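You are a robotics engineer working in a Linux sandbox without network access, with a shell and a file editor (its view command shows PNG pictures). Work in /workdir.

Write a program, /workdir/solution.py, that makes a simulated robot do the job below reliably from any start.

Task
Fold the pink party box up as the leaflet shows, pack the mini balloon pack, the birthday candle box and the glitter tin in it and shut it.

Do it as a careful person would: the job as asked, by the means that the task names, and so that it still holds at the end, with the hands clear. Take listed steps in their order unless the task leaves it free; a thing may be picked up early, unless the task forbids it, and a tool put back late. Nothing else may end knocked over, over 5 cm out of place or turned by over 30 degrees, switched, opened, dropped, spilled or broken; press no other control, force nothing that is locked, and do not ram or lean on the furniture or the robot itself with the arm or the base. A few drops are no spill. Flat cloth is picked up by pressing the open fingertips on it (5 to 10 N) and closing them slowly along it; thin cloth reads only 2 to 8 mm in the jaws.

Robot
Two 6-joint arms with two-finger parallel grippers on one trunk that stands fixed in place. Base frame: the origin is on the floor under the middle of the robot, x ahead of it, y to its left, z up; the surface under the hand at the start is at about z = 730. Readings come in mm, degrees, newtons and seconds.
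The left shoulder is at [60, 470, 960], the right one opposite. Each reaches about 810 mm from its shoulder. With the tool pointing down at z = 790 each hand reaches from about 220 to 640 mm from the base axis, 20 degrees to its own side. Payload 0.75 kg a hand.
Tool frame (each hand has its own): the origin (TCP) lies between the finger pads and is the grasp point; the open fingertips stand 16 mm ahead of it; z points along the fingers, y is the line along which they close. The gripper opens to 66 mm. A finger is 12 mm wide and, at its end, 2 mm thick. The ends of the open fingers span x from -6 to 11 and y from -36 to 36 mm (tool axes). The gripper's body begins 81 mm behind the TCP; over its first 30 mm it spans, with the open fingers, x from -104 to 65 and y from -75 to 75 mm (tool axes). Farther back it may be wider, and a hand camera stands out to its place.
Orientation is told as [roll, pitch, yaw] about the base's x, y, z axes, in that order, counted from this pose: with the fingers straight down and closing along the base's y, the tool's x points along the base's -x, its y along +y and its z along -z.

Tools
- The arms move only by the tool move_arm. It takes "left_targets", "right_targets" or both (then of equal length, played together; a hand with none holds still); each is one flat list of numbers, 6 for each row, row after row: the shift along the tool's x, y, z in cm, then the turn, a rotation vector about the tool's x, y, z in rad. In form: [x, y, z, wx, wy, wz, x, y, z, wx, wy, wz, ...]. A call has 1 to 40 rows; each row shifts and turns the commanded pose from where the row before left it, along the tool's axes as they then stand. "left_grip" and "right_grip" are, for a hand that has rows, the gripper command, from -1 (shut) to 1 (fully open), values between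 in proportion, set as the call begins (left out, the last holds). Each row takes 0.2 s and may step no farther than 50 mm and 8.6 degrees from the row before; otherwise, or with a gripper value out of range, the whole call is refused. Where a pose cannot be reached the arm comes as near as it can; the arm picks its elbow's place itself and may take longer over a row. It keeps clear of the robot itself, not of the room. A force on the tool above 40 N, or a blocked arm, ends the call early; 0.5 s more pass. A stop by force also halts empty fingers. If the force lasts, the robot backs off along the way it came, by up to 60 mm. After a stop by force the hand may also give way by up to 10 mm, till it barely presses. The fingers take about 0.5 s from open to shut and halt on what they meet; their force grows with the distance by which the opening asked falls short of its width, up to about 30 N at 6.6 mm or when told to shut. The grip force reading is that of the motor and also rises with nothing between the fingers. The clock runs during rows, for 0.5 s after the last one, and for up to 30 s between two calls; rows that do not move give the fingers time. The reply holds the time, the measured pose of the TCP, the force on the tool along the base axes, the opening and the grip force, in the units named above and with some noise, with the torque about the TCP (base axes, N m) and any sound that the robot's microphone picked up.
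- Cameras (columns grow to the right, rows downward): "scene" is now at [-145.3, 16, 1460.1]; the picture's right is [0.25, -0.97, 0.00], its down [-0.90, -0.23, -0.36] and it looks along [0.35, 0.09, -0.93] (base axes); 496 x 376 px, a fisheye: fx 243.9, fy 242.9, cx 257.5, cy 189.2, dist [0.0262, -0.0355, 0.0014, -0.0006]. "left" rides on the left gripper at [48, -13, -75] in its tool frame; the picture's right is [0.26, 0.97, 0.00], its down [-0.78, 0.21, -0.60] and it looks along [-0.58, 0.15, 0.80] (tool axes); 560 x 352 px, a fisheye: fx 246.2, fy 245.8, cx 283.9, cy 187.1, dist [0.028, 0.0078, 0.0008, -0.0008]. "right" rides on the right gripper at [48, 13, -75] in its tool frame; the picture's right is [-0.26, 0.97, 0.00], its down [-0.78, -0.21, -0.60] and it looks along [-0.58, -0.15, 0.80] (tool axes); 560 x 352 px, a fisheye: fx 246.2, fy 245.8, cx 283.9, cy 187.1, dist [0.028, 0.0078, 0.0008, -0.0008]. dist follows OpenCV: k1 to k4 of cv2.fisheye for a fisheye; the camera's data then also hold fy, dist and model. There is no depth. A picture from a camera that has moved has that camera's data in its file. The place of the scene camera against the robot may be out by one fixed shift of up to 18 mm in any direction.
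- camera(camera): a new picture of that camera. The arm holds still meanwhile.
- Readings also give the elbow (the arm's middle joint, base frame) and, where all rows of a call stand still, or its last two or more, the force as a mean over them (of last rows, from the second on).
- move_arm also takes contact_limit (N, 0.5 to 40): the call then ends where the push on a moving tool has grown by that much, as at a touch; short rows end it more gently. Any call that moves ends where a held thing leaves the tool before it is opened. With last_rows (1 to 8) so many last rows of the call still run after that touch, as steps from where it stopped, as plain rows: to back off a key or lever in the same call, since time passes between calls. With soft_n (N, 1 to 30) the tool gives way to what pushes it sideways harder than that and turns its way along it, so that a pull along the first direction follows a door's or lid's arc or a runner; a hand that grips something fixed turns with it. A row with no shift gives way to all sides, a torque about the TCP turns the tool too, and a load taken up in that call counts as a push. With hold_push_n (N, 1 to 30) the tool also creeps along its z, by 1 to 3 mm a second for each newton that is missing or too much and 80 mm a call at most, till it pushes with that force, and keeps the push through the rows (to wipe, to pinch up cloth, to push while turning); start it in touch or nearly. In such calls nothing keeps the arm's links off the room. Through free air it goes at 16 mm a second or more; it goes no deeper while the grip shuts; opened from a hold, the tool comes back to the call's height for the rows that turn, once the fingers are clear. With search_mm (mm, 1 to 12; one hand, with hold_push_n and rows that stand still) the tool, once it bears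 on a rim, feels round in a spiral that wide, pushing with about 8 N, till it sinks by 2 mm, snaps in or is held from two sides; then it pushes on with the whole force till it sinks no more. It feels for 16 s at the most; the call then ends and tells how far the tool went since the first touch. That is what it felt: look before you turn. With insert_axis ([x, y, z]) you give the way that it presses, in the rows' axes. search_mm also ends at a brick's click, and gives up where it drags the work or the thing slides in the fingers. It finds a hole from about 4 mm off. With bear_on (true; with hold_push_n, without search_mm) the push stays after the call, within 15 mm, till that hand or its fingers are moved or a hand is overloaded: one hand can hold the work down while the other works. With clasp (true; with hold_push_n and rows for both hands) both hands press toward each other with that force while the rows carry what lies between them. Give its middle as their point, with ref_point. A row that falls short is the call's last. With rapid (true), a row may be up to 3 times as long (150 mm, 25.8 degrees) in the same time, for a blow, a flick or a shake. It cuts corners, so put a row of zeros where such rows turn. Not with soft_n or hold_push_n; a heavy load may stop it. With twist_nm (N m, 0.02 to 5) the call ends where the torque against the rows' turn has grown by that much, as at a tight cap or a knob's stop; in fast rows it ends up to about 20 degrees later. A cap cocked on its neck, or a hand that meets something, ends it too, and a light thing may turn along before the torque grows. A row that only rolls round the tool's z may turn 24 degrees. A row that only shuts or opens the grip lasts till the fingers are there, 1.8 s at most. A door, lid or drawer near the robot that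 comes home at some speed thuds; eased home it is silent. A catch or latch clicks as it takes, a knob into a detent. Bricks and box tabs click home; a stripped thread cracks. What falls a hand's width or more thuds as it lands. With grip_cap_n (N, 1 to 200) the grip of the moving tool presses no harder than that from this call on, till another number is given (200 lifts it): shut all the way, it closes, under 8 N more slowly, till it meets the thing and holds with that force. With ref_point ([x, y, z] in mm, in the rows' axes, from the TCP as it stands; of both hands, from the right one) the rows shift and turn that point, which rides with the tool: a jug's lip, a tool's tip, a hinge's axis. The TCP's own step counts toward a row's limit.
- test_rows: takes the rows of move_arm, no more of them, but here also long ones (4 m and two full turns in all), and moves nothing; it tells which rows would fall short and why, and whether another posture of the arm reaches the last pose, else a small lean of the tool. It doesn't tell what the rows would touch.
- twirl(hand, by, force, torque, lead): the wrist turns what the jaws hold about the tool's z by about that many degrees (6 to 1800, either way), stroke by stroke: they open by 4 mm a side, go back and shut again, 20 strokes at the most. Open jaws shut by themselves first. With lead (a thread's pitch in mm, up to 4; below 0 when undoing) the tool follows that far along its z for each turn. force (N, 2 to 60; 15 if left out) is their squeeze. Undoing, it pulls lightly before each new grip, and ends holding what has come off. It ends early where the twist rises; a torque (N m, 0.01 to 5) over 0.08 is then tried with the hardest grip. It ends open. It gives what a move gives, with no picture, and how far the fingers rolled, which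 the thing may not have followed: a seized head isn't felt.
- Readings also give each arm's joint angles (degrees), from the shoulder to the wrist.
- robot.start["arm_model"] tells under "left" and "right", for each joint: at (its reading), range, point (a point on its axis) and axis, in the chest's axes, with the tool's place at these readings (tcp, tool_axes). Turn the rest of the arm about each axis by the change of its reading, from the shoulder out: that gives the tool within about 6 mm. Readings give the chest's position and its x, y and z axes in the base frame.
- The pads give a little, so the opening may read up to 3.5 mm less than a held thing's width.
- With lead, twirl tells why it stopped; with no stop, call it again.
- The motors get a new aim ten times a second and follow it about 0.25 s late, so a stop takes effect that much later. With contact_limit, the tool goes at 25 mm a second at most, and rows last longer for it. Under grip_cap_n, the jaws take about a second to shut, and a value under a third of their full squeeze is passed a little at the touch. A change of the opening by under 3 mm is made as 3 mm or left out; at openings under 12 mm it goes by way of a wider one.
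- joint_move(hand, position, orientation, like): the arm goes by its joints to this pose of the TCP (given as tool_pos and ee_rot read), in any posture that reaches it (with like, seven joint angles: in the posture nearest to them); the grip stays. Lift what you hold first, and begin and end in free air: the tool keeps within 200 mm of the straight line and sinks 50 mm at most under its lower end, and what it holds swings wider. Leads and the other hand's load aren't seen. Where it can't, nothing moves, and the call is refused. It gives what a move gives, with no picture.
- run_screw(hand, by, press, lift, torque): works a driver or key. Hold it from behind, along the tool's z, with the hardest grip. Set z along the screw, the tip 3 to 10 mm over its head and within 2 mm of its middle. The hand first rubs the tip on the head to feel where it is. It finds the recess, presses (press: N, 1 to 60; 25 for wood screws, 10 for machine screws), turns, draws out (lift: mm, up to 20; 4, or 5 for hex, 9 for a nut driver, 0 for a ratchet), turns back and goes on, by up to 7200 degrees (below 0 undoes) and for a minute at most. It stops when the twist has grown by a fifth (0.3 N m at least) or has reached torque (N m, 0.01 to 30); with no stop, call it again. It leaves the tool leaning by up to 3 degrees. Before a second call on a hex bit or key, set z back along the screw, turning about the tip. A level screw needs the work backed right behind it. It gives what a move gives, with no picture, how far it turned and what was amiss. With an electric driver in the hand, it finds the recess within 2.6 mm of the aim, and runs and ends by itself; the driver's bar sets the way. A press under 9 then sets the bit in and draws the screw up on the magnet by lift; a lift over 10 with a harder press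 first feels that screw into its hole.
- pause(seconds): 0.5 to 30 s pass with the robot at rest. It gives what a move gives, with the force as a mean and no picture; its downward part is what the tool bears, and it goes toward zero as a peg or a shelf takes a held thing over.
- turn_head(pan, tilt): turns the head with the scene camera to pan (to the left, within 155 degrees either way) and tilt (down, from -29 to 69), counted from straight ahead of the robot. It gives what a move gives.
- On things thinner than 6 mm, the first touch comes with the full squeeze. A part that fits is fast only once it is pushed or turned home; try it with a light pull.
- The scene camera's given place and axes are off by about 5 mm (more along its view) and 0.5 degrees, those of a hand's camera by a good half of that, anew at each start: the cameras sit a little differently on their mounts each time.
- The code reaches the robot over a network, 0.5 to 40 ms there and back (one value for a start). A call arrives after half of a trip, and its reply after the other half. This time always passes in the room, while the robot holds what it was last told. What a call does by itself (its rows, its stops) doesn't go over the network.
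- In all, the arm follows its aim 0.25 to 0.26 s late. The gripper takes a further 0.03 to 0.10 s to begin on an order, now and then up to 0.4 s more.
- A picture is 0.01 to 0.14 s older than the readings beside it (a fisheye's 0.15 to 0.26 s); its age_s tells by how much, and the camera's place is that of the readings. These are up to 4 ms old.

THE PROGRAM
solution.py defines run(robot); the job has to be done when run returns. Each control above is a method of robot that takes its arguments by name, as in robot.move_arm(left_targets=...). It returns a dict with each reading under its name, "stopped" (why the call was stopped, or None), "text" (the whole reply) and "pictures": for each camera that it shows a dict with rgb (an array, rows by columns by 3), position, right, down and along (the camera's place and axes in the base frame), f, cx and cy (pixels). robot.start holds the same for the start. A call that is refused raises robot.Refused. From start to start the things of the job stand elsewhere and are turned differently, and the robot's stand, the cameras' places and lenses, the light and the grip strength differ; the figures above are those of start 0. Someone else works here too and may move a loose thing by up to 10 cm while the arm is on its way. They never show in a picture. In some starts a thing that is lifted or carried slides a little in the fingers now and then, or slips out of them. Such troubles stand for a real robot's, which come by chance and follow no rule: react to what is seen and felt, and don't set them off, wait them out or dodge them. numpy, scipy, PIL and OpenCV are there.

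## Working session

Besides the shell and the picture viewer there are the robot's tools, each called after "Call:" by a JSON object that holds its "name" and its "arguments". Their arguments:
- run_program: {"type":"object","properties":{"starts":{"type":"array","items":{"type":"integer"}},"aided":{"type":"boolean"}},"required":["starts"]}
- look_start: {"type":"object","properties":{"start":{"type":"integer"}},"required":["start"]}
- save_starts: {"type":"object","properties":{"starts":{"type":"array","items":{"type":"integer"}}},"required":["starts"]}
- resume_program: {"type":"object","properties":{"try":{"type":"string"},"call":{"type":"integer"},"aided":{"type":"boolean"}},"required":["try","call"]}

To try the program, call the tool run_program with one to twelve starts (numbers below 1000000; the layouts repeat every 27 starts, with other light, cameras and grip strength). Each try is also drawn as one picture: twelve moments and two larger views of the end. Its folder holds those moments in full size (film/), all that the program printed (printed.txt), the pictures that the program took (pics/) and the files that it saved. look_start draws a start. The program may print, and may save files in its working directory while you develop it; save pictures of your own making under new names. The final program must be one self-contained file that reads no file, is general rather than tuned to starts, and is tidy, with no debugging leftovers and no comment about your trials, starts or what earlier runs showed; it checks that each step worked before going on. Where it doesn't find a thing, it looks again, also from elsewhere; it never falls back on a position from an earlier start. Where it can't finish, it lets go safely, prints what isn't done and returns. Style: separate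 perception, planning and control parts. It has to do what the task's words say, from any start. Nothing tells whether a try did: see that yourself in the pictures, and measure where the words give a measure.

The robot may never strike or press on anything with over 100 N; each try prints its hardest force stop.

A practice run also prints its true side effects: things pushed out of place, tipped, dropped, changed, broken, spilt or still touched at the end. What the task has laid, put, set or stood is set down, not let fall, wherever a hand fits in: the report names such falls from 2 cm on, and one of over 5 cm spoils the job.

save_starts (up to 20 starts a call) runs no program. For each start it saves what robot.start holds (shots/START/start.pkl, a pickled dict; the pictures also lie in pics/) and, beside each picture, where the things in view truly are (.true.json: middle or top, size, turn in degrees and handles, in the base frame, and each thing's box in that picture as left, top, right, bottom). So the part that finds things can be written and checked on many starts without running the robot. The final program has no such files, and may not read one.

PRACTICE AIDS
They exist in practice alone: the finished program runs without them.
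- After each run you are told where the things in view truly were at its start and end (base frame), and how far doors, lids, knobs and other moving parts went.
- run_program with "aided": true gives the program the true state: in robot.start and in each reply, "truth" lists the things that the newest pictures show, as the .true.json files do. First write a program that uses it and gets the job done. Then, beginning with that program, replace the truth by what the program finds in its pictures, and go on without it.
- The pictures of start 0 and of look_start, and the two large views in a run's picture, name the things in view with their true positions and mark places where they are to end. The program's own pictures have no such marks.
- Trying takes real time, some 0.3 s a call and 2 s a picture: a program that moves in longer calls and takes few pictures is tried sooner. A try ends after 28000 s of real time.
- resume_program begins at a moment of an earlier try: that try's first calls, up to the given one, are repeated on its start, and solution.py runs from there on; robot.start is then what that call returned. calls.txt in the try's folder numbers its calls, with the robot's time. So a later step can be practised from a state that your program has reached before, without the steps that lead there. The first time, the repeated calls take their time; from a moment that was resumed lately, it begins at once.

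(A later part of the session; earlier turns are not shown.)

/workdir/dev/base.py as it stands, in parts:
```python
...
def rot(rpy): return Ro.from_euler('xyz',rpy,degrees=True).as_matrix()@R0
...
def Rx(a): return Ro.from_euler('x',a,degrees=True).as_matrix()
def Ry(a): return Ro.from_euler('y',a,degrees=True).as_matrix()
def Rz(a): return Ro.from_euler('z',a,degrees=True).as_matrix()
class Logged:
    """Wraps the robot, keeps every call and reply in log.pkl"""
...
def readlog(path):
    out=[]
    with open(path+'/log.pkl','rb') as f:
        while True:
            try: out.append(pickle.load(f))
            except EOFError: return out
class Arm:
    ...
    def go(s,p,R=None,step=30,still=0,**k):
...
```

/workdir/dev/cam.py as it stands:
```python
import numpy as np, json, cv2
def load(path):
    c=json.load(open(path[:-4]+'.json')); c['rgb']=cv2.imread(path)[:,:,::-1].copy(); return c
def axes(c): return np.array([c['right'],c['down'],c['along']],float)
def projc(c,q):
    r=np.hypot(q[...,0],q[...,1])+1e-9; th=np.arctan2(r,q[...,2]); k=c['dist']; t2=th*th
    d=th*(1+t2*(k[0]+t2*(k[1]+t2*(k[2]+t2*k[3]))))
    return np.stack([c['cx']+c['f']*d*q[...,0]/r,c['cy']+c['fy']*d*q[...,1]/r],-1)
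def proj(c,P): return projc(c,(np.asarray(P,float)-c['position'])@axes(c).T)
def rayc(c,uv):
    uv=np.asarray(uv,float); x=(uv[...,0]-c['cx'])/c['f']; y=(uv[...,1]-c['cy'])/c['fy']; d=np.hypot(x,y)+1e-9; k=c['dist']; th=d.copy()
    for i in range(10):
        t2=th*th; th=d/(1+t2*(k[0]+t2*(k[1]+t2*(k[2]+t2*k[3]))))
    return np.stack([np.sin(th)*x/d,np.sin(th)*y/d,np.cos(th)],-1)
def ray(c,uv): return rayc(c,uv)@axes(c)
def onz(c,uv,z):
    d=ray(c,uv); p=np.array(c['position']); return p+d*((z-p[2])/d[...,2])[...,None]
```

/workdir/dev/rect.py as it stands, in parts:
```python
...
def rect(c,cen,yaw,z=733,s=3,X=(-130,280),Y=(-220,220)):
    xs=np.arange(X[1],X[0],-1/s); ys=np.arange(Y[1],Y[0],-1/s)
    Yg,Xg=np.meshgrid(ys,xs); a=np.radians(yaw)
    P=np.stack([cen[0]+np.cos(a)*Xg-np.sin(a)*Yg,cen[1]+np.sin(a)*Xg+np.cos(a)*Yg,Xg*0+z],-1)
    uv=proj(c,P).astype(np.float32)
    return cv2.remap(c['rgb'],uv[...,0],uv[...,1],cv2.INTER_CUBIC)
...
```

Call:
{"name": "run_program", "arguments": {"starts": [0], "aided": true}}

```text
start 0: the program ran to its end; ended at 86 s after 77 calls; force stops 0; side effects: none; picture: runs/005_start0/film.png
truly, at the start (base frame, mm): pink party box middle [308.0, 209.0, 731.0], turned -98.0 degrees; mini balloon pack middle [395.0, -74.0, 747.0], turned -16.0 degrees; pink party box inside top [312.0, 209.0, 733.0], turned -98.0 degrees; birthday candle box middle [337.0, -234.0, 747.0], turned -23.0 degrees; glitter tin middle [366.0, -154.0, 747.0], turned -20.0 degrees; pink party box back wall middle [387.0, 198.0, 731.0], turned to -0.0 degrees (shut 90.0, open 0.0); pink party box lid middle [463.0, 188.0, 731.0], turned to -0.0 degrees (shut 90.0, open 0.0); pink party box right back ear middle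 [371.0, 97.0, 731.0], turned to 0.0 degrees (shut 90.0, open 0.0); pink party box left back ear middle [399.0, 300.0, 731.0], turned to 0.0 degrees (shut 90.0, open 0.0); goods board middle [366.0, -154.0, 734.0], turned -20.0 degrees; pink party box right outer wall middle [293.0, 99.0, 731.0], turned to -0.0 degrees (shut 90.0, open 0.0); pink party box left outer wall middle [323.0, 319.0, 731.0], turned to -0.0 degrees (shut 90.0, open 0.0); pink party box right lid wing middle [451.0, 97.0, 731.0], turned to 0.0 degrees (shut 90.0, open 0.0); pink party box left lid wing middle [476.0, 279.0, 731.0], turned to 0.0 degrees (shut 90.0, open 0.0); pink party box front wall middle [230.0, 220.0, 731.0], turned to 0.0 degrees (shut 90.0, open 0.0); pink party box right wall top middle [289.0, 69.0, 731.0], turned to -0.0 degrees (shut 90.0, open 0.0)
truly, at the end (base frame, mm): pink party box middle [308.0, 209.0, 731.0], turned -98.0 degrees; mini balloon pack middle [395.0, -74.0, 747.0], turned -16.0 degrees; pink party box inside top [312.0, 209.0, 733.0], turned -98.0 degrees; birthday candle box middle [337.0, -234.0, 747.0], turned -23.0 degrees; glitter tin middle [366.0, -154.0, 747.0], turned -20.0 degrees; pink party box right back ear middle [371.0, 97.0, 731.0], turned to 0.0 degrees (shut 90.0, open 0.0); pink party box right lid wing middle [451.0, 97.0, 731.0], turned to 0.0 degrees (shut 90.0, open 0.0); pink party box right wall top middle [289.0, 69.0, 731.0], turned to -0.0 degrees (shut 90.0, open 0.0); pink party box right inner wall middle [285.0, 39.0, 731.0], turned to -0.0 degrees (shut 90.0, open 0.0); pink party box right outer wall middle [293.0, 99.0, 731.0], turned to -0.0 degrees (shut 90.0, open 0.0); pink party box back wall middle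 [387.0, 198.0, 731.0], turned to -0.0 degrees (shut 90.0, open 0.0); pink party box lid middle [463.0, 188.0, 731.0], turned to -0.0 degrees (shut 90.0, open 0.0); pink party box right front ear middle [217.0, 118.0, 731.0], turned to -0.0 degrees (shut 90.0, open 0.0); pink party box tuck flap middle [536.0, 178.0, 731.0], turned to -0.0 degrees (shut 90.0, open 0.0); goods board middle [366.0, -154.0, 734.0], turned -20.0 degrees; pink party box front wall middle [230.0, 220.0, 731.0], turned to 0.0 degrees (shut 90.0, open 0.0)
truly, parts that move: pink party box back wall turns from 90 (shut) to 0 (open) degrees: -0 at the start, -0 to -0 on the way, -0 at the end; pink party box lid turns from 90 (shut) to 0 (open) degrees: -0 at the start, -0 to -0 on the way, -0 at the end; pink party box right back ear turns from 90 (shut) to 0 (open) degrees: 0 at the start, 0 to 0 on the way, 0 at the end; pink party box left back ear turns from 90 (shut) to 0 (open) degrees: 0 at the start, 0 to 0 on the way, 0 at the end; pink party box right outer wall turns from 90 (shut) to 0 (open) degrees: -0 at the start, -0 to -0 on the way, -0 at the end; pink party box left outer wall turns from 90 (shut) to 0 (open) degrees: -0 at the start, -0 to -0 on the way, -0 at the end; pink party box right lid wing turns from 90 (shut) to 0 (open) degrees: 0 at the start, 0 to 0 on the way, 0 at the end; pink party box left lid wing turns from 90 (shut) to 0 (open) degrees: 0 at the start, 0 to 0 on the way, 0 at the end
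left hand would fall short: row 2 (row 2: joint 2 at its end (1 is at the shoulder); short by 166.0 mm and 0.0 degrees; no clear posture reaches the last pose from here)
```

```bash
cd /workdir; python3 -c "
import cv2,numpy as np,glob
fs=sorted(glob.glob('runs/005_start0/pics/*_right.png'))[1:5]
ims=[cv2.resize(cv2.imread(f)[::-1,::-1][:,60:500],None,fx=1.5,fy=1.5,interpolation=cv2.INTER_CUBIC) for f in fs]
im=np.vstack([np.hstack(ims[:2]),np.hstack(ims[2:])])
cv2.imwrite('v/a.png',(255*(im/255.)**0.6).astype(np.uint8))
"
```

```text
(no output)
```

View /workdir/v/a.png

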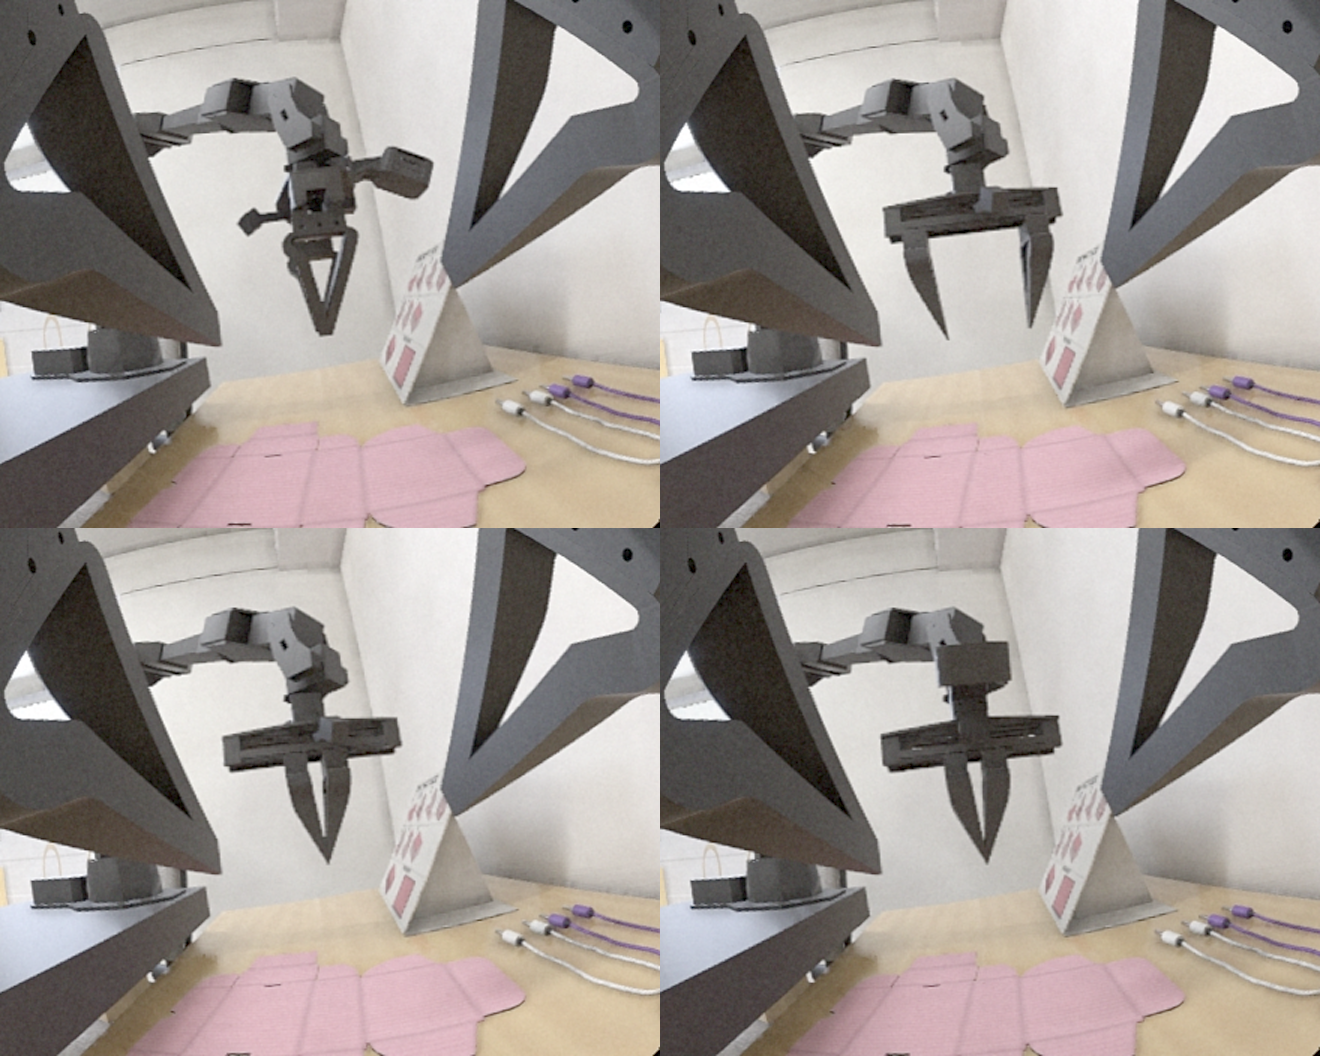

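```bash
cd /workdir; cat > dev/fit0.py <<'EOF'
import sys;sys.path.insert(0,'/workdir/dev')
from cam import *; from base import *; from rect import rect
from scipy.optimize import least_squares
from scipy.ndimage import map_coordinates
# straight outline segments, left half (Y>0); mirrored. (x0,y0,x1,y1) walking with card on the left-hand side irrelevant
HALF=[(-106,14,-106,76),(-105,82,-105,100),(-90,124.5,-58,124.5),(-51.5,128,-51.5,136),(-49,148,-46.5,193),(-42,197,-10,197),(10,197,42,197),(46.5,193,49,148),(51.5,136,51.5,128),(58,124.5,90,124.5),(105,100,105,84),(165,116,186,116),(190,112,199,78),(210,68,236,68),(254.5,50,254.5,0)]
def pts(H):
    P=[];N=[];I=[]
    for k,(x0,y0,x1,y1) in enumerate(H):
        n=max(2,int(np.hypot(x1-x0,y1-y0)/3)); t=np.linspace(0,1,n)[:,None]
        p=np.array([x0,y0])*(1-t)+np.array([x1,y1])*t; d=np.array([x1-x0,y1-y0]);d=d/np.linalg.norm(d); nn=np.array([-d[1],d[0]])
        for m in(1,-1):
            P.append(p*[1,m]);N.append(np.tile(nn*[1,m],(n,1)));I+= [k]*n
    P=np.vstack(P);N=np.vstack(N)
    return np.c_[P,np.full(len(P),2.8)],np.c_[N,np.zeros(len(N))],np.array(I)
def pinkness(rgb):
    f=rgb.astype(np.float32)+1; s=f.sum(2)
    return (f[...,2]-f[...,1])/s, (f[...,0]-f[...,1])/s, s/3
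def fit(c,Rb,tb,H=HALF,its=(25,15,8,4,3,3)):
    P,N,I=pts(H); b,r,v=pinkness(c['rgb']); b=cv2.GaussianBlur(b,(0,0),0.7)
    R=axes(c)@Rb; t=axes(c)@(tb-c['position'])
    for w in its:
        uv=projc(c,P@R.T+t); n=projc(c,(P+N*0.5)@R.T+t)-uv; sc=np.linalg.norm(n,axis=1)*2; n/=np.linalg.norm(n,axis=1)[:,None]
        s=np.arange(-w-3,w+3.01,0.5); q=uv[:,None]+n[:,None]*s[None,:,None]
        g=lambda im:map_coordinates(im,[q[...,1],q[...,0]],order=1,cval=0)
        B=g(b);V=g(v);Rr=g(r)
        d=B[:,:-12]-B[:,12:]; ok=(np.minimum(V[:,:-12],V[:,12:])>60)&(Rr[:,:-12]>0.05)&(Rr[:,12:]>0.02)
        gr=B[:,4:-8]-B[:,8:-4]
        sco=np.where(ok&(d>0.05),gr,0); j=sco.argmax(1); good=(sco.max(1)>0.02)&(j>0)&(j<sco.shape[1]-1)
        j=np.clip(j,1,sco.shape[1]-2); a=np.arange(len(j)); y0,y1,y2=gr[a,j-1],gr[a,j],gr[a,j+1]
        off=s[6:-6][j]+0.5*np.clip(0.5*(y0-y2)/(y0-2*y1+y2-1e-9),-1,1); tgt=uv+n*off[:,None]
        if good.sum()<60: return None
        def res(x):
            Rn=Ro.from_rotvec(x[:3]).as_matrix()@R
            return ((projc(c,P[good]@Rn.T+t+x[3:])-tgt[good])*n[good]).sum(1)
        sol=least_squares(res,np.zeros(6),loss='cauchy',f_scale=max(0.5,w/5),x_scale=[.01]*3+[1]*3)
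        R=Ro.from_rotvec(sol.x[:3]).as_matrix()@R; t=t+sol.x[3:]
    e=res(np.zeros(6))
    c2=dict(c); A=R@Rb.T; c2['right'],c2['down'],c2['along']=A; c2['position']=tb-A.T@t
    return c2,np.median(abs(e)),good.sum(),(I[good],-e/sc[good])
if __name__=='__main__':
    log=readlog('runs/005_start0'); Rb=Rz(-8);tb=np.array([308,209,730.]); ims=[]; out=[];E=[]
    for n,tag,name,k,o in log:
        if name=='move_arm': last=o
        if name=='camera' and n>12:
            c=o['pictures'][k['camera']]; r=fit(c,Rb,tb)
            if r is None: print(n,'none');continue
            c2,e,m,er=r
            print(n,k['camera'],round(e,2),m,np.round(c2['position']-c['position'],1),np.round(np.degrees(Ro.from_matrix(axes(c2).T@axes(c)).as_rotvec()),1))
            if e<0.6 and m>150:
                im=rect(c2,(308,209),-8,z=732.8,s=3).astype(np.float32); im[im.mean(2)<75]=np.nan; ims.append(im); out.append((n,k['camera'],c2,last)); E.append(er)
    I=np.concatenate([e[0] for e in E]); e=np.concatenate([e[1] for e in E])
    print([round(float(np.median(e[I==k])),2) for k in range(len(HALF))])
    m=np.nan_to_num(np.nanmedian(ims,0)).astype(np.uint8); np.save('v/mosaic.npy',m)
    cv2.imwrite('v/a.png',m[:,:,::-1])
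EOF
python3 dev/fit0.py 2>&1 | grep -v Warn
```

```text
  m=np.nan_to_num(np.nanmedian(ims,0)).astype(np.uint8); np.save('v/mosaic.npy',m)
14 left 0.35 146 [14.3  8.2  0.8] [-1.8  3.3 -0.9]
16 left 0.31 152 [5.8 8.5 2. ] [-0.9  1.5  0.1]
18 left 0.31 144 [ 5.5 13.  -2.9] [-3.6  1.9 -0.4]
20 left 0.23 129 [10.2 12.7  0.6] [-1.9  1.8 -1.2]
22 left 0.16 99 [-4.2 -6.6  2.4] [0.4 0.  0.5]
24 left 0.32 144 [-3.7  1.8 -0.6] [-0.9  0.3  0.7]
26 left 0.2 133 [-6.6  7.3  1.4] [-1.4  1.8 -0.2]
28 left 0.39 212 [-5.7  6.6  1.1] [-2.2  0.4  0.2]
30 left 0.4 138 [-4.9 -3.5 -6.4] [0.8 1.2 1.8]
32 left 0.28 126 [-5.9  0.8 -2.1] [-0.1 -0.5  1.1]
34 left 0.36 138 [-5.2 -5.5 -0.6] [-0.   0.5  1.2]
36 left 0.27 137 [ 1.2 -7.6  2.6] [-1.3  3.4  0.9]
38 left 0.27 125 [ 1.1 -8.1  4.4] [-2.   2.5  0.6]
40 left 0.33 145 [-3.2 -1.4  6.8] [-1.9 -0.   0.4]
42 left 0.31 124 [-0.2 -8.9  3.6] [-1.8  1.4  0.7]
44 left 0.12 98 [ -6.5 -12.7   4.2] [-0.6 -1.2 -0. ]
47 right 0.36 132 [-3.5 19.1 -0.7] [-2.5 -2.6  2.9]
49 right 0.31 168 [-4.4 18.2 -6.3] [-1.2 -4.4  2.5]
51 none
53 none
55 none
57 none
59 right 0.21 108 [-3.7  7.8 -3.3] [-1.  -2.9  4.7]
61 right 0.26 100 [-0.2 14.1  5.2] [-2.7 -1.2  3.8]
63 right 0.27 174 [-0.2  4.3 -0.1] [-0.6 -3.3  5.7]
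65 right 0.22 101 [-20.5   2.   -2.6] [-2.9 -2.1  3.9]
67 none
69 right 0.4 187 [-3.4 10.9 -1.4] [-1.  -3.7  4.1]
71 right 0.38 105 [ 4.3 13.9 11.4] [-2.8  0.6  3.4]
73 right 0.36 214 [-0.2 14.3  4.6] [-2.3 -1.8  4. ]
75 right 0.41 180 [-2.7 15.6  8.4] [-3.8 -0.4  4.7]
77 right 0.3 214 [-4.1  9.7 -0.9] [-1.  -3.4  4.7]
[0.24, -0.86, 1.41, 1.45, -0.3, -0.19, -0.24, 0.04, 1.81, 1.08, -0.49, 0.33, -2.37, -0.8, 0.19]
```

View /workdir/v/a.png

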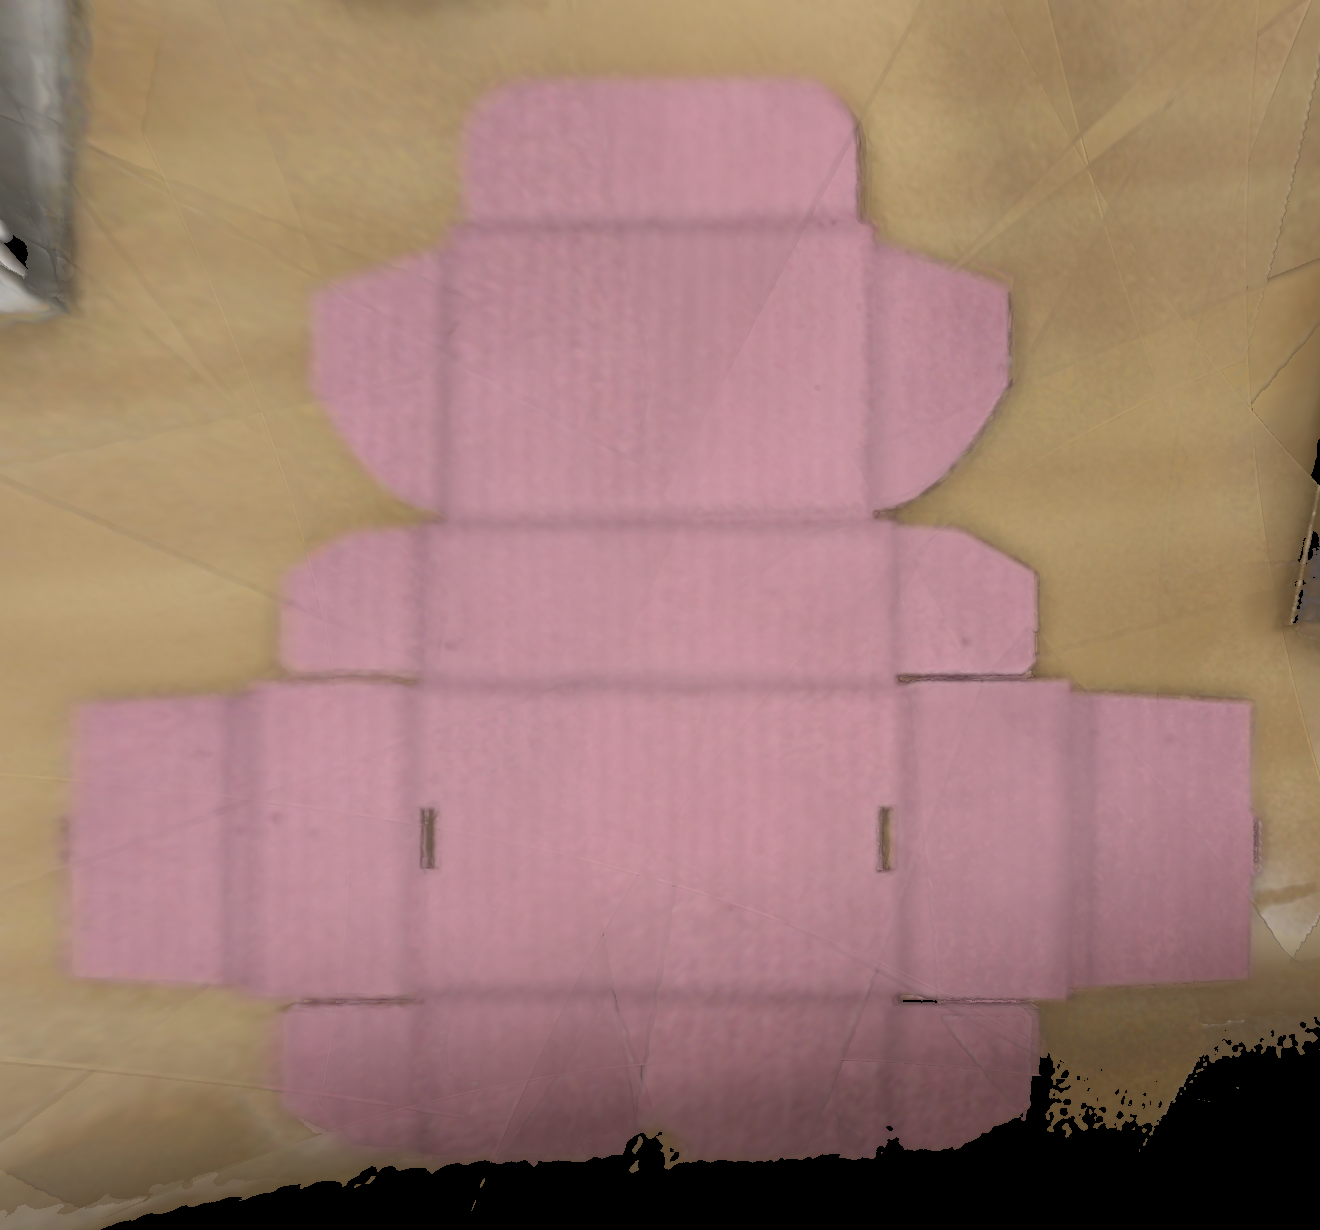

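```bash
cd /workdir; cat > dev/kin.py <<'EOF'
import numpy as np
from scipy.spatial.transform import Rotation as Ro
IDX=[0,1,3,4,5,6]
def rodr(a,t):
    K=np.array([[0,-a[2],a[1]],[a[2],0,-a[0]],[-a[1],a[0],0]]); return np.eye(3)+np.sin(t)*K+(1-np.cos(t))*K@K
class Kin:
    def __init__(s,start,side):
        m=start['arm_model'][side]; s.at=np.array(m['at'])[IDX]; s.pt=np.array(m['point'])[IDX]+[0,0,960]; s.ax=np.array(m['axis'])[IDX]
        s.ax/=np.linalg.norm(s.ax,axis=1)[:,None]; s.tcp=np.array(m['tcp'])+[0,0,960]; s.R=Ro.from_matrix(np.array(m['tool_axes']).T).as_matrix(); s.rng=np.array(m['range'])[IDX]
    def chain(s,q):
        R=np.eye(3);t=np.zeros(3);P=[];A=[]
        for i in range(6):
            P.append(R@s.pt[i]+t);A.append(R@s.ax[i]); Q=rodr(s.ax[i],np.radians(q[i]-s.at[i])); t=t+R@(s.pt[i]-Q@s.pt[i]); R=R@Q
        return R@s.tcp+t,R@s.R,np.array(P),np.array(A)
    def fk(s,q): return s.chain(q)[:2]
    def jac(s,q):
        p,R,P,A=s.chain(q); return np.vstack([np.cross(A,p-P).T,A.T])*np.pi/180
    def ik(s,p,R,q):
        q=np.array(q,float)
        for i in range(30):
            p0,R0=s.fk(q); e=np.r_[p-p0,Ro.from_matrix(R@R0.T).as_rotvec()]
            if np.abs(e[:3]).max()<1e-3 and np.abs(e[3:]).max()<1e-5: break
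            d=np.linalg.lstsq(s.jac(q),e,rcond=None)[0]; q+=d*min(1,20/np.abs(d).max())
        return q
EOF
cat > dev/t1.py <<'EOF'
import sys;sys.path.insert(0,'/workdir/dev')
from base import *; from kin import *
np.set_printoptions(suppress=True,linewidth=200,precision=2)
log=readlog('runs/005_start0'); st=log[0][4]; K={s:Kin(st,s) for s in('left','right')}; prev={s:np.array(st[s+'_joint angles'])[IDX] for s in K}
for n,tag,name,k,o in log:
    if name=='move_arm': last=o
    if name=='note:cmd' and n>10 and (n<30 or 58<n<72):
        s=k['side']; q=np.array(last[s+'_joint angles'])[IDX]; p,R=K[s].fk(q); qc=K[s].ik(k['p'],k['R'],q)
        print(n,s[0],q.round(0),'dq',np.sign(q-prev[s]).astype(int),'q-qc',q-qc,'fk-rd',(p-last[s+'_tool_pos']).round(1),'rd-cmd',(last[s+'_tool_pos']-k['p']).round(1),last[s+'_contact_force']); prev[s]=q
EOF
python3 dev/t1.py
```

```text
11 l [43. 26. 84.  0. 70. 43.] dq [ 1  1 -1  0 -1  1] q-qc [-0.06  0.02 -0.21 -0.03  0.26 -0.2 ] fk-rd [ 0.4 -0.2  0.1] rd-cmd [0.1 0.5 0.8] [-1.4, 1.0, 0.3]
12 r [50. 12. 87.  0. 82. 49.] dq [-1 -1  1 -1 -1 -1] q-qc [-0.23 -0.7   1.05 -0.04 -0.69 -0.48] fk-rd [-0.2 -0.  -0.1] rd-cmd [-0.1 -3.1 -0.3] [-6.4, -8.3, -2.8]
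13 l [ 52.  23.  93.  -2.  78. -66.] dq [ 1 -1  1 -1  1 -1] q-qc [-0.17  0.72 -0.53 -0.24 -0.07  0.38] fk-rd [0.3 0.1 0.1] rd-cmd [ 2.7 -0.7 -3. ] [7.2, -8.9, -2.3]
15 l [ 45.  17. 121. -18.  36. -47.] dq [-1 -1  1 -1 -1  1] q-qc [-0.24  0.75 -1.    0.03  0.2  -0.54] fk-rd [ 0.3 -0.1  0.2] rd-cmd [ 4.1 -1.9 -1.1] [5.5, -6.1, -3.2]
17 l [ 43.  40.  73.   3.  96. -45.] dq [-1  1 -1  1  1  1] q-qc [ 0.14 -0.35  0.41 -0.3  -0.38 -0.54] fk-rd [ 0.2  0.  -0.1] rd-cmd [-0.5  0.2  0.7] [-10.5, 8.9, 0.3]
19 l [ 46.  12. 114.  11.  48. -38.] dq [ 1 -1  1  1 -1  1] q-qc [-0.54  0.75 -0.58  0.01  0.33 -0.93] fk-rd [ 0.1  0.6 -0.1] rd-cmd [ 3.5  0.6 -2.3] [7.4, -6.5, -2.4]
21 l [ 34.  21. 100.   3.  67. -29.] dq [-1  1 -1 -1  1  1] q-qc [-0.2  -0.13  0.2   0.4  -0.09 -0.85] fk-rd [ 0.1 -0.2  0.1] rd-cmd [-0.6  0.6  0.1] [-8.4, 6.2, 0.0]
23 l [ 42.  20. 109.   6.  61.  -8.] dq [ 1 -1  1  1 -1  1] q-qc [-0.15  0.51 -0.35  0.05 -0.03 -0.58] fk-rd [ 0.3 -0.2  0. ] rd-cmd [ 1.3 -0.1 -2. ] [8.5, -6.7, -2.2]
25 l [ 50.  27.  98. -21.  62.  29.] dq [ 1  1 -1 -1  1  1] q-qc [-0.3  -0.5   0.51  0.23 -0.36 -0.36] fk-rd [-0.2 -0.3 -0.1] rd-cmd [0.3 2.2 1.3] [-6.4, 8.3, 2.0]
27 l [ 36.  13. 113.  11.  56.  13.] dq [-1 -1  1  1 -1 -1] q-qc [ 0.22  0.26 -0.11 -0.09 -0.    0.32] fk-rd [-0.2 -0.1 -0.1] rd-cmd [-0.3 -0.9 -1.1] [8.1, -6.2, -1.6]
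29 l [ 56.  28. 105. -33.  54.  78.] dq [ 1  1 -1 -1 -1  1] q-qc [-0.1  -0.47  0.52 -0.12 -0.28  0.  ] fk-rd [ 0.1 -0.3  0.3] rd-cmd [-0.3  1.9  1.1] [-3.8, 8.9, 2.0]
60 r [ 63.  67.  17. -19.  84.  34.] dq [ 1  1 -1 -1  1 -1] q-qc [ -3.77  -3.81   0.   -15.86 -22.29  16.04] fk-rd [-0.2  0.1  0.1] rd-cmd [  66.4 -140.    41.9] [-6.8, -10.1, 1.0]
62 r [ 64.  34.  84. -20.  18.  30.] dq [ 1 -1  1 -1 -1 -1] q-qc [ -1.16 -32.27  66.19 -37.19 -70.77  30.18] fk-rd [-0.2  0.1  0.3] rd-cmd [  48.  -147.2    6.7] [4.2, 12.7, -4.7]
64 r [  72.   39.   91. -106.   39.  104.] dq [ 1  1  1 -1  1  1] q-qc [   1.17  -40.9    98.25 -101.9   -43.59  110.28] fk-rd [-0.3  0.  -0.6] rd-cmd [  53.  -140.9   19.7] [-0.6, -1.8, 2.2]
66 r [ 68.  51.  57. -49.  73.  26.] dq [-1  1 -1  1  1 -1] q-qc [ -2.34 -19.75  39.7  -27.16 -30.58  47.09] fk-rd [ 0.1 -0.1 -0.5] rd-cmd [  37.1 -154.3   25.7] [-6.6, -16.0, 1.2]
68 r [ 56.  32.  78.   2.  42. -28.] dq [-1 -1  1  1 -1 -1] q-qc [ -3.65 -43.85  80.   -12.66 -72.8    7.4 ] fk-rd [ 0.1 -0.3  0.5] rd-cmd [  18.7 -166.8   10.9] [7.5, 14.3, -1.8]
70 r [ 68.  68.  16. -32.  81. -15.] dq [ 1  1 -1 -1  1  1] q-qc [ -4.01  -3.14   0.   -19.62 -18.85  20.7 ] fk-rd [0.3 0.1 0.5] rd-cmd [  76.1 -151.3   56. ] [-3.5, -7.7, 1.2]
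```

```bash
cd /workdir; cat > solution.py <<'EOF'
import sys; sys.path.insert(0,'/workdir/dev')
from base import *; from kin import *
def run(robot):
    robot=Logged(robot)
    L=Arm(robot,'left'); R=Arm(robot,'right')
    T={t['name']:t for t in robot.start['truth']['things']} if isinstance(robot.start['truth'],dict) else {t['name']:t for t in robot.start['truth']}
    c=np.array(T['pink party box']['centre'])
    rng=np.random.default_rng(0)
    R.go([330,-200,1000],rot([0,0,0]))
    for A in (L,R):
        K=Kin(robot.start,A.side); q=K.at.copy(); n=0; tries=0
        while n<(40 if A is L else 16) and tries<20000:
            tries+=1
            if A is L:
                yaw=np.interp(n,[0,10,30,40],[0,-130,110,0])+rng.uniform(-10,10); tilt=Ry(rng.uniform(-35,35))@Rx(rng.uniform(-35,35))
                Rm=tilt@Rz(yaw)@R0
            else:
                yaw=rng.uniform(0,130); Rm=Rz(rng.uniform(50,100))@Ry(-rng.uniform(15,60))@Rz(yaw-70)@R0
            tgt=c+[rng.uniform(0,80),rng.uniform(-70,70),0]
            look=Rm@np.array([-0.3,0,1]); d=rng.uniform(150,260)
            p=tgt-look*d-Rm@np.array([48,0,-75])
            if p[2]<790 or (p-Rm[:,2]*150)[0]<270: continue
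            ok=True; q2=q
            for f in np.linspace(0,1,5)[1:]:
                pp=A.p+(p-A.p)*f; RR=A.R@Ro.from_rotvec(Ro.from_matrix(A.R.T@Rm).as_rotvec()*f).as_matrix()
                q2=K.ik(pp,RR,q2)
                if np.linalg.norm(K.fk(q2)[0]-pp)>0.1 or (q2<K.rng[:,0]+8).any() or (q2>K.rng[:,1]-5).any() or q2[4]<15 or q2[2]<25: ok=False;break
            if not ok: continue
            q=q2;n+=1
            A.go(p,Rm,still=2); robot.camera(camera=A.side)
        if A is L: L.go([330,480,1000],rot([0,0,0]))
EOF
```

```text
(no output)
```

Call:
{"name": "run_program", "arguments": {"starts": [9,13], "aided": true}}

```text
start 9: the program ran to its end; ended at 126 s after 114 calls; force stops 0; side effects: none; picture: runs/006_start9/film.png
truly, at the start (base frame, mm): pink party box middle [358.0, 220.0, 731.0], turned -92.0 degrees; mini balloon pack middle [347.0, -141.0, 747.0], turned 90.0 degrees; pink party box inside top [362.0, 220.0, 733.0], turned -92.0 degrees; birthday candle box middle [517.0, -151.0, 747.0], turned 83.0 degrees; glitter tin middle [432.0, -146.0, 747.0], turned 86.0 degrees; pink party box back wall middle [437.0, 218.0, 731.0], turned to -0.0 degrees (shut 90.0, open 0.0); pink party box right back ear middle [433.0, 116.0, 731.0], turned to 0.0 degrees (shut 90.0, open 0.0); pink party box front wall middle [280.0, 222.0, 731.0], turned to 0.0 degrees (shut 90.0, open 0.0); pink party box right outer wall middle [355.0, 109.0, 731.0], turned to -0.0 degrees (shut 90.0, open 0.0); pink party box left back ear middle [439.0, 320.0, 731.0], turned to 0.0 degrees (shut 90.0, open 0.0); pink party box left outer wall middle [362.0, 331.0, 731.0], turned to -0.0 degrees (shut 90.0, open 0.0); pink party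 box lid middle [515.0, 215.0, 731.0], turned to -0.0 degrees (shut 90.0, open 0.0); pink party box right wall top middle [354.0, 78.0, 731.0], turned to -0.0 degrees (shut 90.0, open 0.0); pink party box right front ear middle [278.0, 120.0, 731.0], turned to -0.0 degrees (shut 90.0, open 0.0); pink party box left wall top middle [362.0, 362.0, 731.0], turned to -0.0 degrees (shut 90.0, open 0.0); pink party box right lid wing middle [513.0, 124.0, 731.0], turned to 0.0 degrees (shut 90.0, open 0.0)
truly, at the end (base frame, mm): pink party box middle [358.0, 220.0, 731.0], turned -92.0 degrees; mini balloon pack middle [347.0, -141.0, 747.0], turned 90.0 degrees; pink party box inside top [362.0, 220.0, 733.0], turned -92.0 degrees; birthday candle box middle [517.0, -151.0, 747.0], turned 83.0 degrees; glitter tin middle [432.0, -146.0, 747.0], turned 86.0 degrees; pink party box right wall top middle [354.0, 78.0, 731.0], turned to -0.0 degrees (shut 90.0, open 0.0); pink party box right outer wall middle [355.0, 109.0, 731.0], turned to -0.0 degrees (shut 90.0, open 0.0); pink party box right inner wall middle [353.0, 48.0, 731.0], turned to -0.0 degrees (shut 90.0, open 0.0); pink party box right back ear middle [433.0, 116.0, 731.0], turned to 0.0 degrees (shut 90.0, open 0.0); pink party box right front ear middle [278.0, 120.0, 731.0], turned to -0.0 degrees (shut 90.0, open 0.0); pink party box back wall middle [437.0, 218.0, 731.0], turned to -0.0 degrees (shut 90.0, open 0.0); pink party box right lid wing middle [513.0, 124.0, 731.0], turned to 0.0 degrees (shut 90.0, open 0.0); pink party box front wall middle [280.0, 222.0, 731.0], turned to 0.0 degrees (shut 90.0, open 0.0); pink party box lid middle [515.0, 215.0, 731.0], turned to -0.0 degrees (shut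 90.0, open 0.0); goods board middle [432.0, -146.0, 734.0], turned 86.0 degrees; pink party box left back ear middle [439.0, 320.0, 731.0], turned to 0.0 degrees (shut 90.0, open 0.0)
truly, parts that move: pink party box back wall turns from 90 (shut) to 0 (open) degrees: -0 at the start, -0 to -0 on the way, -0 at the end; pink party box right back ear turns from 90 (shut) to 0 (open) degrees: 0 at the start, 0 to 0 on the way, 0 at the end; pink party box front wall turns from 90 (shut) to 0 (open) degrees: 0 at the start, 0 to 0 on the way, 0 at the end; pink party box right outer wall turns from 90 (shut) to 0 (open) degrees: -0 at the start, -0 to -0 on the way, -0 at the end; pink party box left back ear turns from 90 (shut) to 0 (open) degrees: 0 at the start, 0 to 0 on the way, 0 at the end; pink party box left outer wall turns from 90 (shut) to 0 (open) degrees: -0 at the start, -0 to -0 on the way, -0 at the end; pink party box lid turns from 90 (shut) to 0 (open) degrees: -0 at the start, -0 to -0 on the way, -0 at the end; pink party box right wall top turns from 90 (shut) to 0 (open) degrees: -0 at the start, -0 to -0 on the way, -0 at the end

start 13: the program ran to its end; ended at 131 s after 114 calls; force stops 0; side effects: none; picture: runs/006_start13/film.png
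truly, at the start (base frame, mm): pink party box middle [399.0, 285.0, 731.0], turned -83.0 degrees; mini balloon pack middle [311.0, -128.0, 747.0], turned 111.0 degrees; pink party box inside top [403.0, 285.0, 733.0], turned -83.0 degrees; birthday candle box middle [474.0, -79.0, 747.0], turned 104.0 degrees; glitter tin middle [392.0, -103.0, 747.0], turned 107.0 degrees; goods board middle [392.0, -103.0, 734.0], turned 107.0 degrees; pink party box back wall middle [478.0, 294.0, 731.0], turned to -0.0 degrees (shut 90.0, open 0.0); pink party box left outer wall middle [386.0, 395.0, 731.0], turned to -0.0 degrees (shut 90.0, open 0.0); pink party box front wall middle [321.0, 276.0, 731.0], turned to 0.0 degrees (shut 90.0, open 0.0); pink party box right inner wall middle [420.0, 114.0, 731.0], turned to -0.0 degrees (shut 90.0, open 0.0); pink party box left back ear middle [464.0, 396.0, 731.0], turned to 0.0 degrees (shut 90.0, open 0.0); pink party box left front ear middle [310.0, 377.0, 731.0], turned to -0.0 degrees (shut 90.0, open 0.0); pink party box left wall top middle [383.0, 426.0, 731.0], turned to -0.0 degrees (shut 90.0, open 0.0); pink party box right wall top middle [416.0, 144.0, 731.0], turned to -0.0 degrees (shut 90.0, open 0.0); pink party box right outer wall middle [412.0, 175.0, 731.0], turned to -0.0 degrees (shut 90.0, open 0.0); pink party box left inner wall middle [379.0, 455.0, 731.0], turned to -0.0 degrees (shut 90.0, open 0.0)
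truly, at the end (base frame, mm): pink party box middle [399.0, 285.0, 731.0], turned -83.0 degrees; mini balloon pack middle [311.0, -128.0, 747.0], turned 111.0 degrees; pink party box inside top [403.0, 285.0, 733.0], turned -83.0 degrees; birthday candle box middle [474.0, -79.0, 747.0], turned 104.0 degrees; glitter tin middle [392.0, -103.0, 747.0], turned 107.0 degrees; pink party box right wall top middle [416.0, 144.0, 731.0], turned to -0.0 degrees (shut 90.0, open 0.0); pink party box right inner wall middle [420.0, 114.0, 731.0], turned to -0.0 degrees (shut 90.0, open 0.0); pink party box right front ear middle [334.0, 174.0, 731.0], turned to -0.0 degrees (shut 90.0, open 0.0); pink party box right outer wall middle [412.0, 175.0, 731.0], turned to -0.0 degrees (shut 90.0, open 0.0); pink party box right back ear middle [488.0, 192.0, 731.0], turned to 0.0 degrees (shut 90.0, open 0.0); pink party box front wall middle [321.0, 276.0, 731.0], turned to 0.0 degrees (shut 90.0, open 0.0); pink party box back wall middle [478.0, 294.0, 731.0], turned to -0.0 degrees (shut 90.0, open 0.0); pink party box right lid wing middle [566.0, 212.0, 731.0], turned to 0.0 degrees (shut 90.0, open 0.0); goods board middle [392.0, -103.0, 734.0], turned 107.0 degrees; pink party box lid middle [555.0, 303.0, 731.0], turned to -0.0 degrees (shut 90.0, open 0.0); pink party box left front ear middle [310.0, 377.0, 731.0], turned to -0.0 degrees (shut 90.0, open 0.0)
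truly, parts that move: pink party box back wall turns from 90 (shut) to 0 (open) degrees: -0 at the start, -0 to -0 on the way, -0 at the end; pink party box left outer wall turns from 90 (shut) to 0 (open) degrees: -0 at the start, -0 to -0 on the way, -0 at the end; pink party box front wall turns from 90 (shut) to 0 (open) degrees: 0 at the start, 0 to 0 on the way, 0 at the end; pink party box right inner wall turns from 90 (shut) to 0 (open) degrees: -0 at the start, -0 to -0 on the way, -0 at the end; pink party box left back ear turns from 90 (shut) to 0 (open) degrees: 0 at the start, 0 to 0 on the way, 0 at the end; pink party box left front ear turns from 90 (shut) to 0 (open) degrees: -0 at the start, -0 to -0 on the way, -0 at the end; pink party box left wall top turns from 90 (shut) to 0 (open) degrees: -0 at the start, -0 to -0 on the way, -0 at the end; pink party box right wall top turns from 90 (shut) to 0 (open) degrees: -0 at the start, -0 to -0 on the way, -0 at the end
```

```bash
cd /workdir; cat > dev/flat.py <<'EOF'
import sys;sys.path.insert(0,'/workdir/dev')
from cam import *; from base import *; from rect import rect
from scipy.optimize import least_squares
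from scipy.ndimage import map_coordinates
OUT=[(-106.3,0),(-106.3,80),(-104.5,80),(-104,100),(-90,125),(-58,125),(-54.5,121),(-54,125),(-53,125),(-53,138.3),(-49.5,138.3),(-46,197),(46,197),(49.5,138.3),(53,138.3),(53,125),(58,125),(90,125),(104,100),(104.5,76),(109,74),(114,86),(123,96),(136,107),(152,117),(184,117),(198,72),(206,72),(206,67),(236,67),(249,61),(254.7,48),(254.7,0)]
HALF=[(-106.3,14,-106.3,76),(-104.5,84,-104.2,97),(-101.5,104.5,-92,121.5),(-87,125,-61,125),(-53,128,-53,136),(-49,148,-46.3,193),(-42,197,-12,197),(12,197,42,197),(46.3,193,49,148),(53,136,53,128),(61,125,87,125),(92,121.5,101.5,104.5),(104.2,97,104.4,90),(124,97,136,107),(137,108,149,115.3),(156,117,181,117),(185.3,113,197,76),(211,67,234,67),(254.7,44,254.7,1)]
def pts(H):
    P=[];N=[];I=[]
    for k,(x0,y0,x1,y1) in enumerate(H):
        n=max(2,int(np.hypot(x1-x0,y1-y0)/3)); t=np.linspace(0,1,n)[:,None]
        p=np.array([x0,y0])*(1-t)+np.array([x1,y1])*t; d=np.array([x1-x0,y1-y0]);d=d/np.linalg.norm(d); nn=np.array([-d[1],d[0]])
        for m in(1,-1):
            P.append(p*[1,m]);N.append(np.tile(nn*[1,m],(n,1)));I+= [k]*n
    P=np.vstack(P);N=np.vstack(N)
    return np.c_[P,np.full(len(P),3.)],np.c_[N,np.zeros(len(N))],np.array(I)
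def pinkness(rgb):
    f=rgb.astype(np.float32)+1; s=f.sum(2)
    return (f[...,2]-f[...,1])/s, (f[...,0]-f[...,1])/s, s/3
def coarse(c,cen,yaw):
    s=0.25; im=rect(c,cen,yaw,s=s,X=(-200,340),Y=(-280,280)); b,r,v=pinkness(im)
    ev=np.where(v<65,0,np.where((b>-0.02)&(r>0.06),1,-1)).astype(np.float32); best=(-1e9,)
    poly=np.array(OUT+[(x,-y) for x,y in OUT[::-1]])
    for a in range(-8,9,2):
        p=poly@Rz(a)[:2,:2].T; t=np.zeros((int(440*s),int(460*s)),np.uint8)
        cv2.fillPoly(t,[np.int32(np.c_[230-p[:,1],290-p[:,0]]*s*16)],1,shift=4)
        m=cv2.matchTemplate(ev,t.astype(np.float32),cv2.TM_CCORR); _,mx,_,loc=cv2.minMaxLoc(m)
        if mx>best[0]: best=(mx,a,50-loc[1]/s,50-loc[0]/s)
    return best[1:]
def fit(c,Rb,tb,H=HALF,its=(14,9,6,4,3,2,2)):
    P,N,I=pts(H); b,r,v=pinkness(c['rgb']); b=cv2.GaussianBlur(b,(0,0),0.7)
    a,dx,dy=coarse(c,tb,np.degrees(np.arctan2(Rb[1,0],Rb[0,0])))
    R=axes(c)@Rb@Rz(a); t=axes(c)@(tb+Rb@[dx,dy,0]-c['position'])
    for w in its:
        uv=projc(c,P@R.T+t); n=projc(c,(P+N*0.5)@R.T+t)-uv; sc=np.linalg.norm(n,axis=1)*2
        tg=projc(c,(P+np.cross(N,[0,0,1])*0.5)@R.T+t)-uv; nn=np.c_[-tg[:,1],tg[:,0]]; nn/=np.linalg.norm(nn,axis=1)[:,None]; sc=(nn*n).sum(1)*2; n=nn*np.sign(sc)[:,None]; sc=abs(sc)
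        s=np.arange(-w-3,w+3.01,0.5); q=uv[:,None]+n[:,None]*s[None,:,None]
        g=lambda im:map_coordinates(im,[q[...,1],q[...,0]],order=1,cval=0)
        B=g(b);V=g(v);Rr=g(r)
        d=B[:,:-12]-B[:,12:]; ok=(np.minimum(V[:,:-12],V[:,12:])>60)&(Rr[:,:-12]>0.05)&(Rr[:,12:]>0.02)
        gr=B[:,4:-8]-B[:,8:-4]
        sco=np.where(ok&(d>0.05),gr,0); j=sco.argmax(1); good=(sco.max(1)>0.02)&(j>0)&(j<sco.shape[1]-1)
        j=np.clip(j,1,sco.shape[1]-2); a=np.arange(len(j)); y0,y1,y2=gr[a,j-1],gr[a,j],gr[a,j+1]
        off=s[6:-6][j]+0.5*np.clip(0.5*(y0-y2)/(y0-2*y1+y2-1e-9),-1,1); tgt=uv+n*off[:,None]
        if good.sum()<60: return None
        def res(x):
            Rn=Ro.from_rotvec(x[:3]).as_matrix()@R
            return ((projc(c,P[good]@Rn.T+t+x[3:])-tgt[good])*n[good]).sum(1)
        sol=least_squares(res,np.zeros(6),loss='cauchy',f_scale=max(0.5,w/5),x_scale=[.01]*3+[1]*3)
        R=Ro.from_rotvec(sol.x[:3]).as_matrix()@R; t=t+sol.x[3:]
    e=res(np.zeros(6))
    c2=dict(c); A=R@Rb.T; c2['right'],c2['down'],c2['along']=A; c2['position']=tb-A.T@t
    facing=((Rb.T@(c2['position']-tb)-P)*N).sum(1)/np.linalg.norm(Rb.T@(c2['position']-tb)-P,axis=1)
    return dict(c=c2,e=e,P=P[good],N=N[good],n=n[good],tgt=tgt[good],I=I[good],sc=sc[good],facing=facing[good])
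def things(o):
    t=o['truth']; t=t['things'] if isinstance(t,dict) else t
    return {x['name']:x for x in t}
if __name__=='__main__':
  for run in sys.argv[1:]:
    log=readlog(run); t=things(log[0][4])['pink party box']; Rb=Rz(t['yaw']+90);tb=np.array(t['centre'][:2]+[730.]); out=[]
    for n,tag,name,k,o in log:
        if name=='move_arm': last=o
        if name=='note:cmd': cmd=k
        if name=='camera':
            c=o['pictures'][k['camera']]; r=fit(c,Rb,tb)
            if r is None: continue
            r.update(side=k['camera'],last=last,c0={a:b for a,b in c.items() if a!='rgb'},cmd=cmd,num=n); r['c'].pop('rgb'); out.append(r)
    pickle.dump((log[0][4],Rb,tb,out),open(run+'/fits.pkl','wb'))
    print(len(out),np.round([np.median(abs(r['e'])) for r in out],1),[len(r['e']) for r in out])
    I,e,f=[np.concatenate([r[k] for r in out]) for k in('I','e','facing')]; sc=np.concatenate([r['sc'] for r in out])
    print([round(float(np.median((-e/sc)[I==k])),2) for k in range(len(HALF))])
    print([round(float(np.median((-e/sc)[(f>a)&(f<a+.3)])),2) for a in np.arange(-.9,.9,.3)])
EOF
python3 dev/flat.py runs/006_start9 runs/006_start13
```

```text
56 [0.2 0.2 0.2 0.2 0.3 0.2 0.2 0.3 0.3 0.2 0.2 0.2 0.2 0.3 0.2 0.2 0.2 0.1
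 0.3 0.1 0.1 0.3 0.2 0.1 0.2 0.3 0.3 0.2 0.2 0.2 0.1 0.1 0.1 0.1 0.2 0.2
 0.2 0.3 0.4 0.2 0.2 0.3 0.3 0.2 0.3 0.3 0.2 0.2 0.2 0.3 0.3 0.3 0.2 0.3
 0.3 0.3] [143, 222, 130, 141, 138, 119, 130, 182, 215, 194, 211, 161, 127, 123, 154, 185, 158, 124, 169, 167, 127, 163, 155, 149, 149, 187, 151, 112, 155, 166, 161, 115, 103, 131, 162, 172, 167, 151, 154, 140, 252, 230, 214, 171, 216, 178, 215, 192, 141, 183, 150, 183, 201, 185, 185, 206]
[0.08, -0.73, -0.31, 0.85, -0.22, -0.35, -0.22, -0.05, 0.02, 0.32, 0.98, -0.15, -0.32, 1.03, 0.49, -0.01, 0.16, 0.0, -0.17]
[0.03, 0.01, -0.02, 0.03, 0.12, 0.44]
56 [0.2 0.2 0.3 0.2 0.3 0.3 0.3 0.3 0.2 0.2 0.2 0.3 0.2 0.3 0.2 0.2 0.2 0.2
 0.1 0.3 0.2 0.2 0.2 0.2 0.3 0.1 0.3 0.2 0.3 0.2 0.2 0.2 0.2 0.3 0.2 0.2
 0.3 0.3 0.3 0.2 0.3 0.3 0.2 0.2 0.2 0.3 0.2 0.3 0.3 0.2 0.2 0.2 0.2 0.2
 0.2 0.2] [225, 114, 190, 145, 127, 157, 138, 107, 140, 149, 181, 210, 160, 120, 110, 142, 178, 155, 119, 165, 153, 197, 140, 141, 125, 146, 216, 112, 167, 140, 103, 158, 184, 119, 97, 105, 126, 165, 171, 205, 257, 218, 217, 193, 197, 238, 203, 250, 216, 215, 194, 221, 226, 214, 246, 222]
[0.02, -0.69, -0.14, 0.76, -0.22, -0.12, -0.18, -0.03, 0.0, 0.26, 1.11, -0.15, -0.4, 1.19, 0.66, -0.01, 0.29, 0.13, -0.21]
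[0.08, -0.01, -0.05, 0.07, 0.19, 0.96]
```

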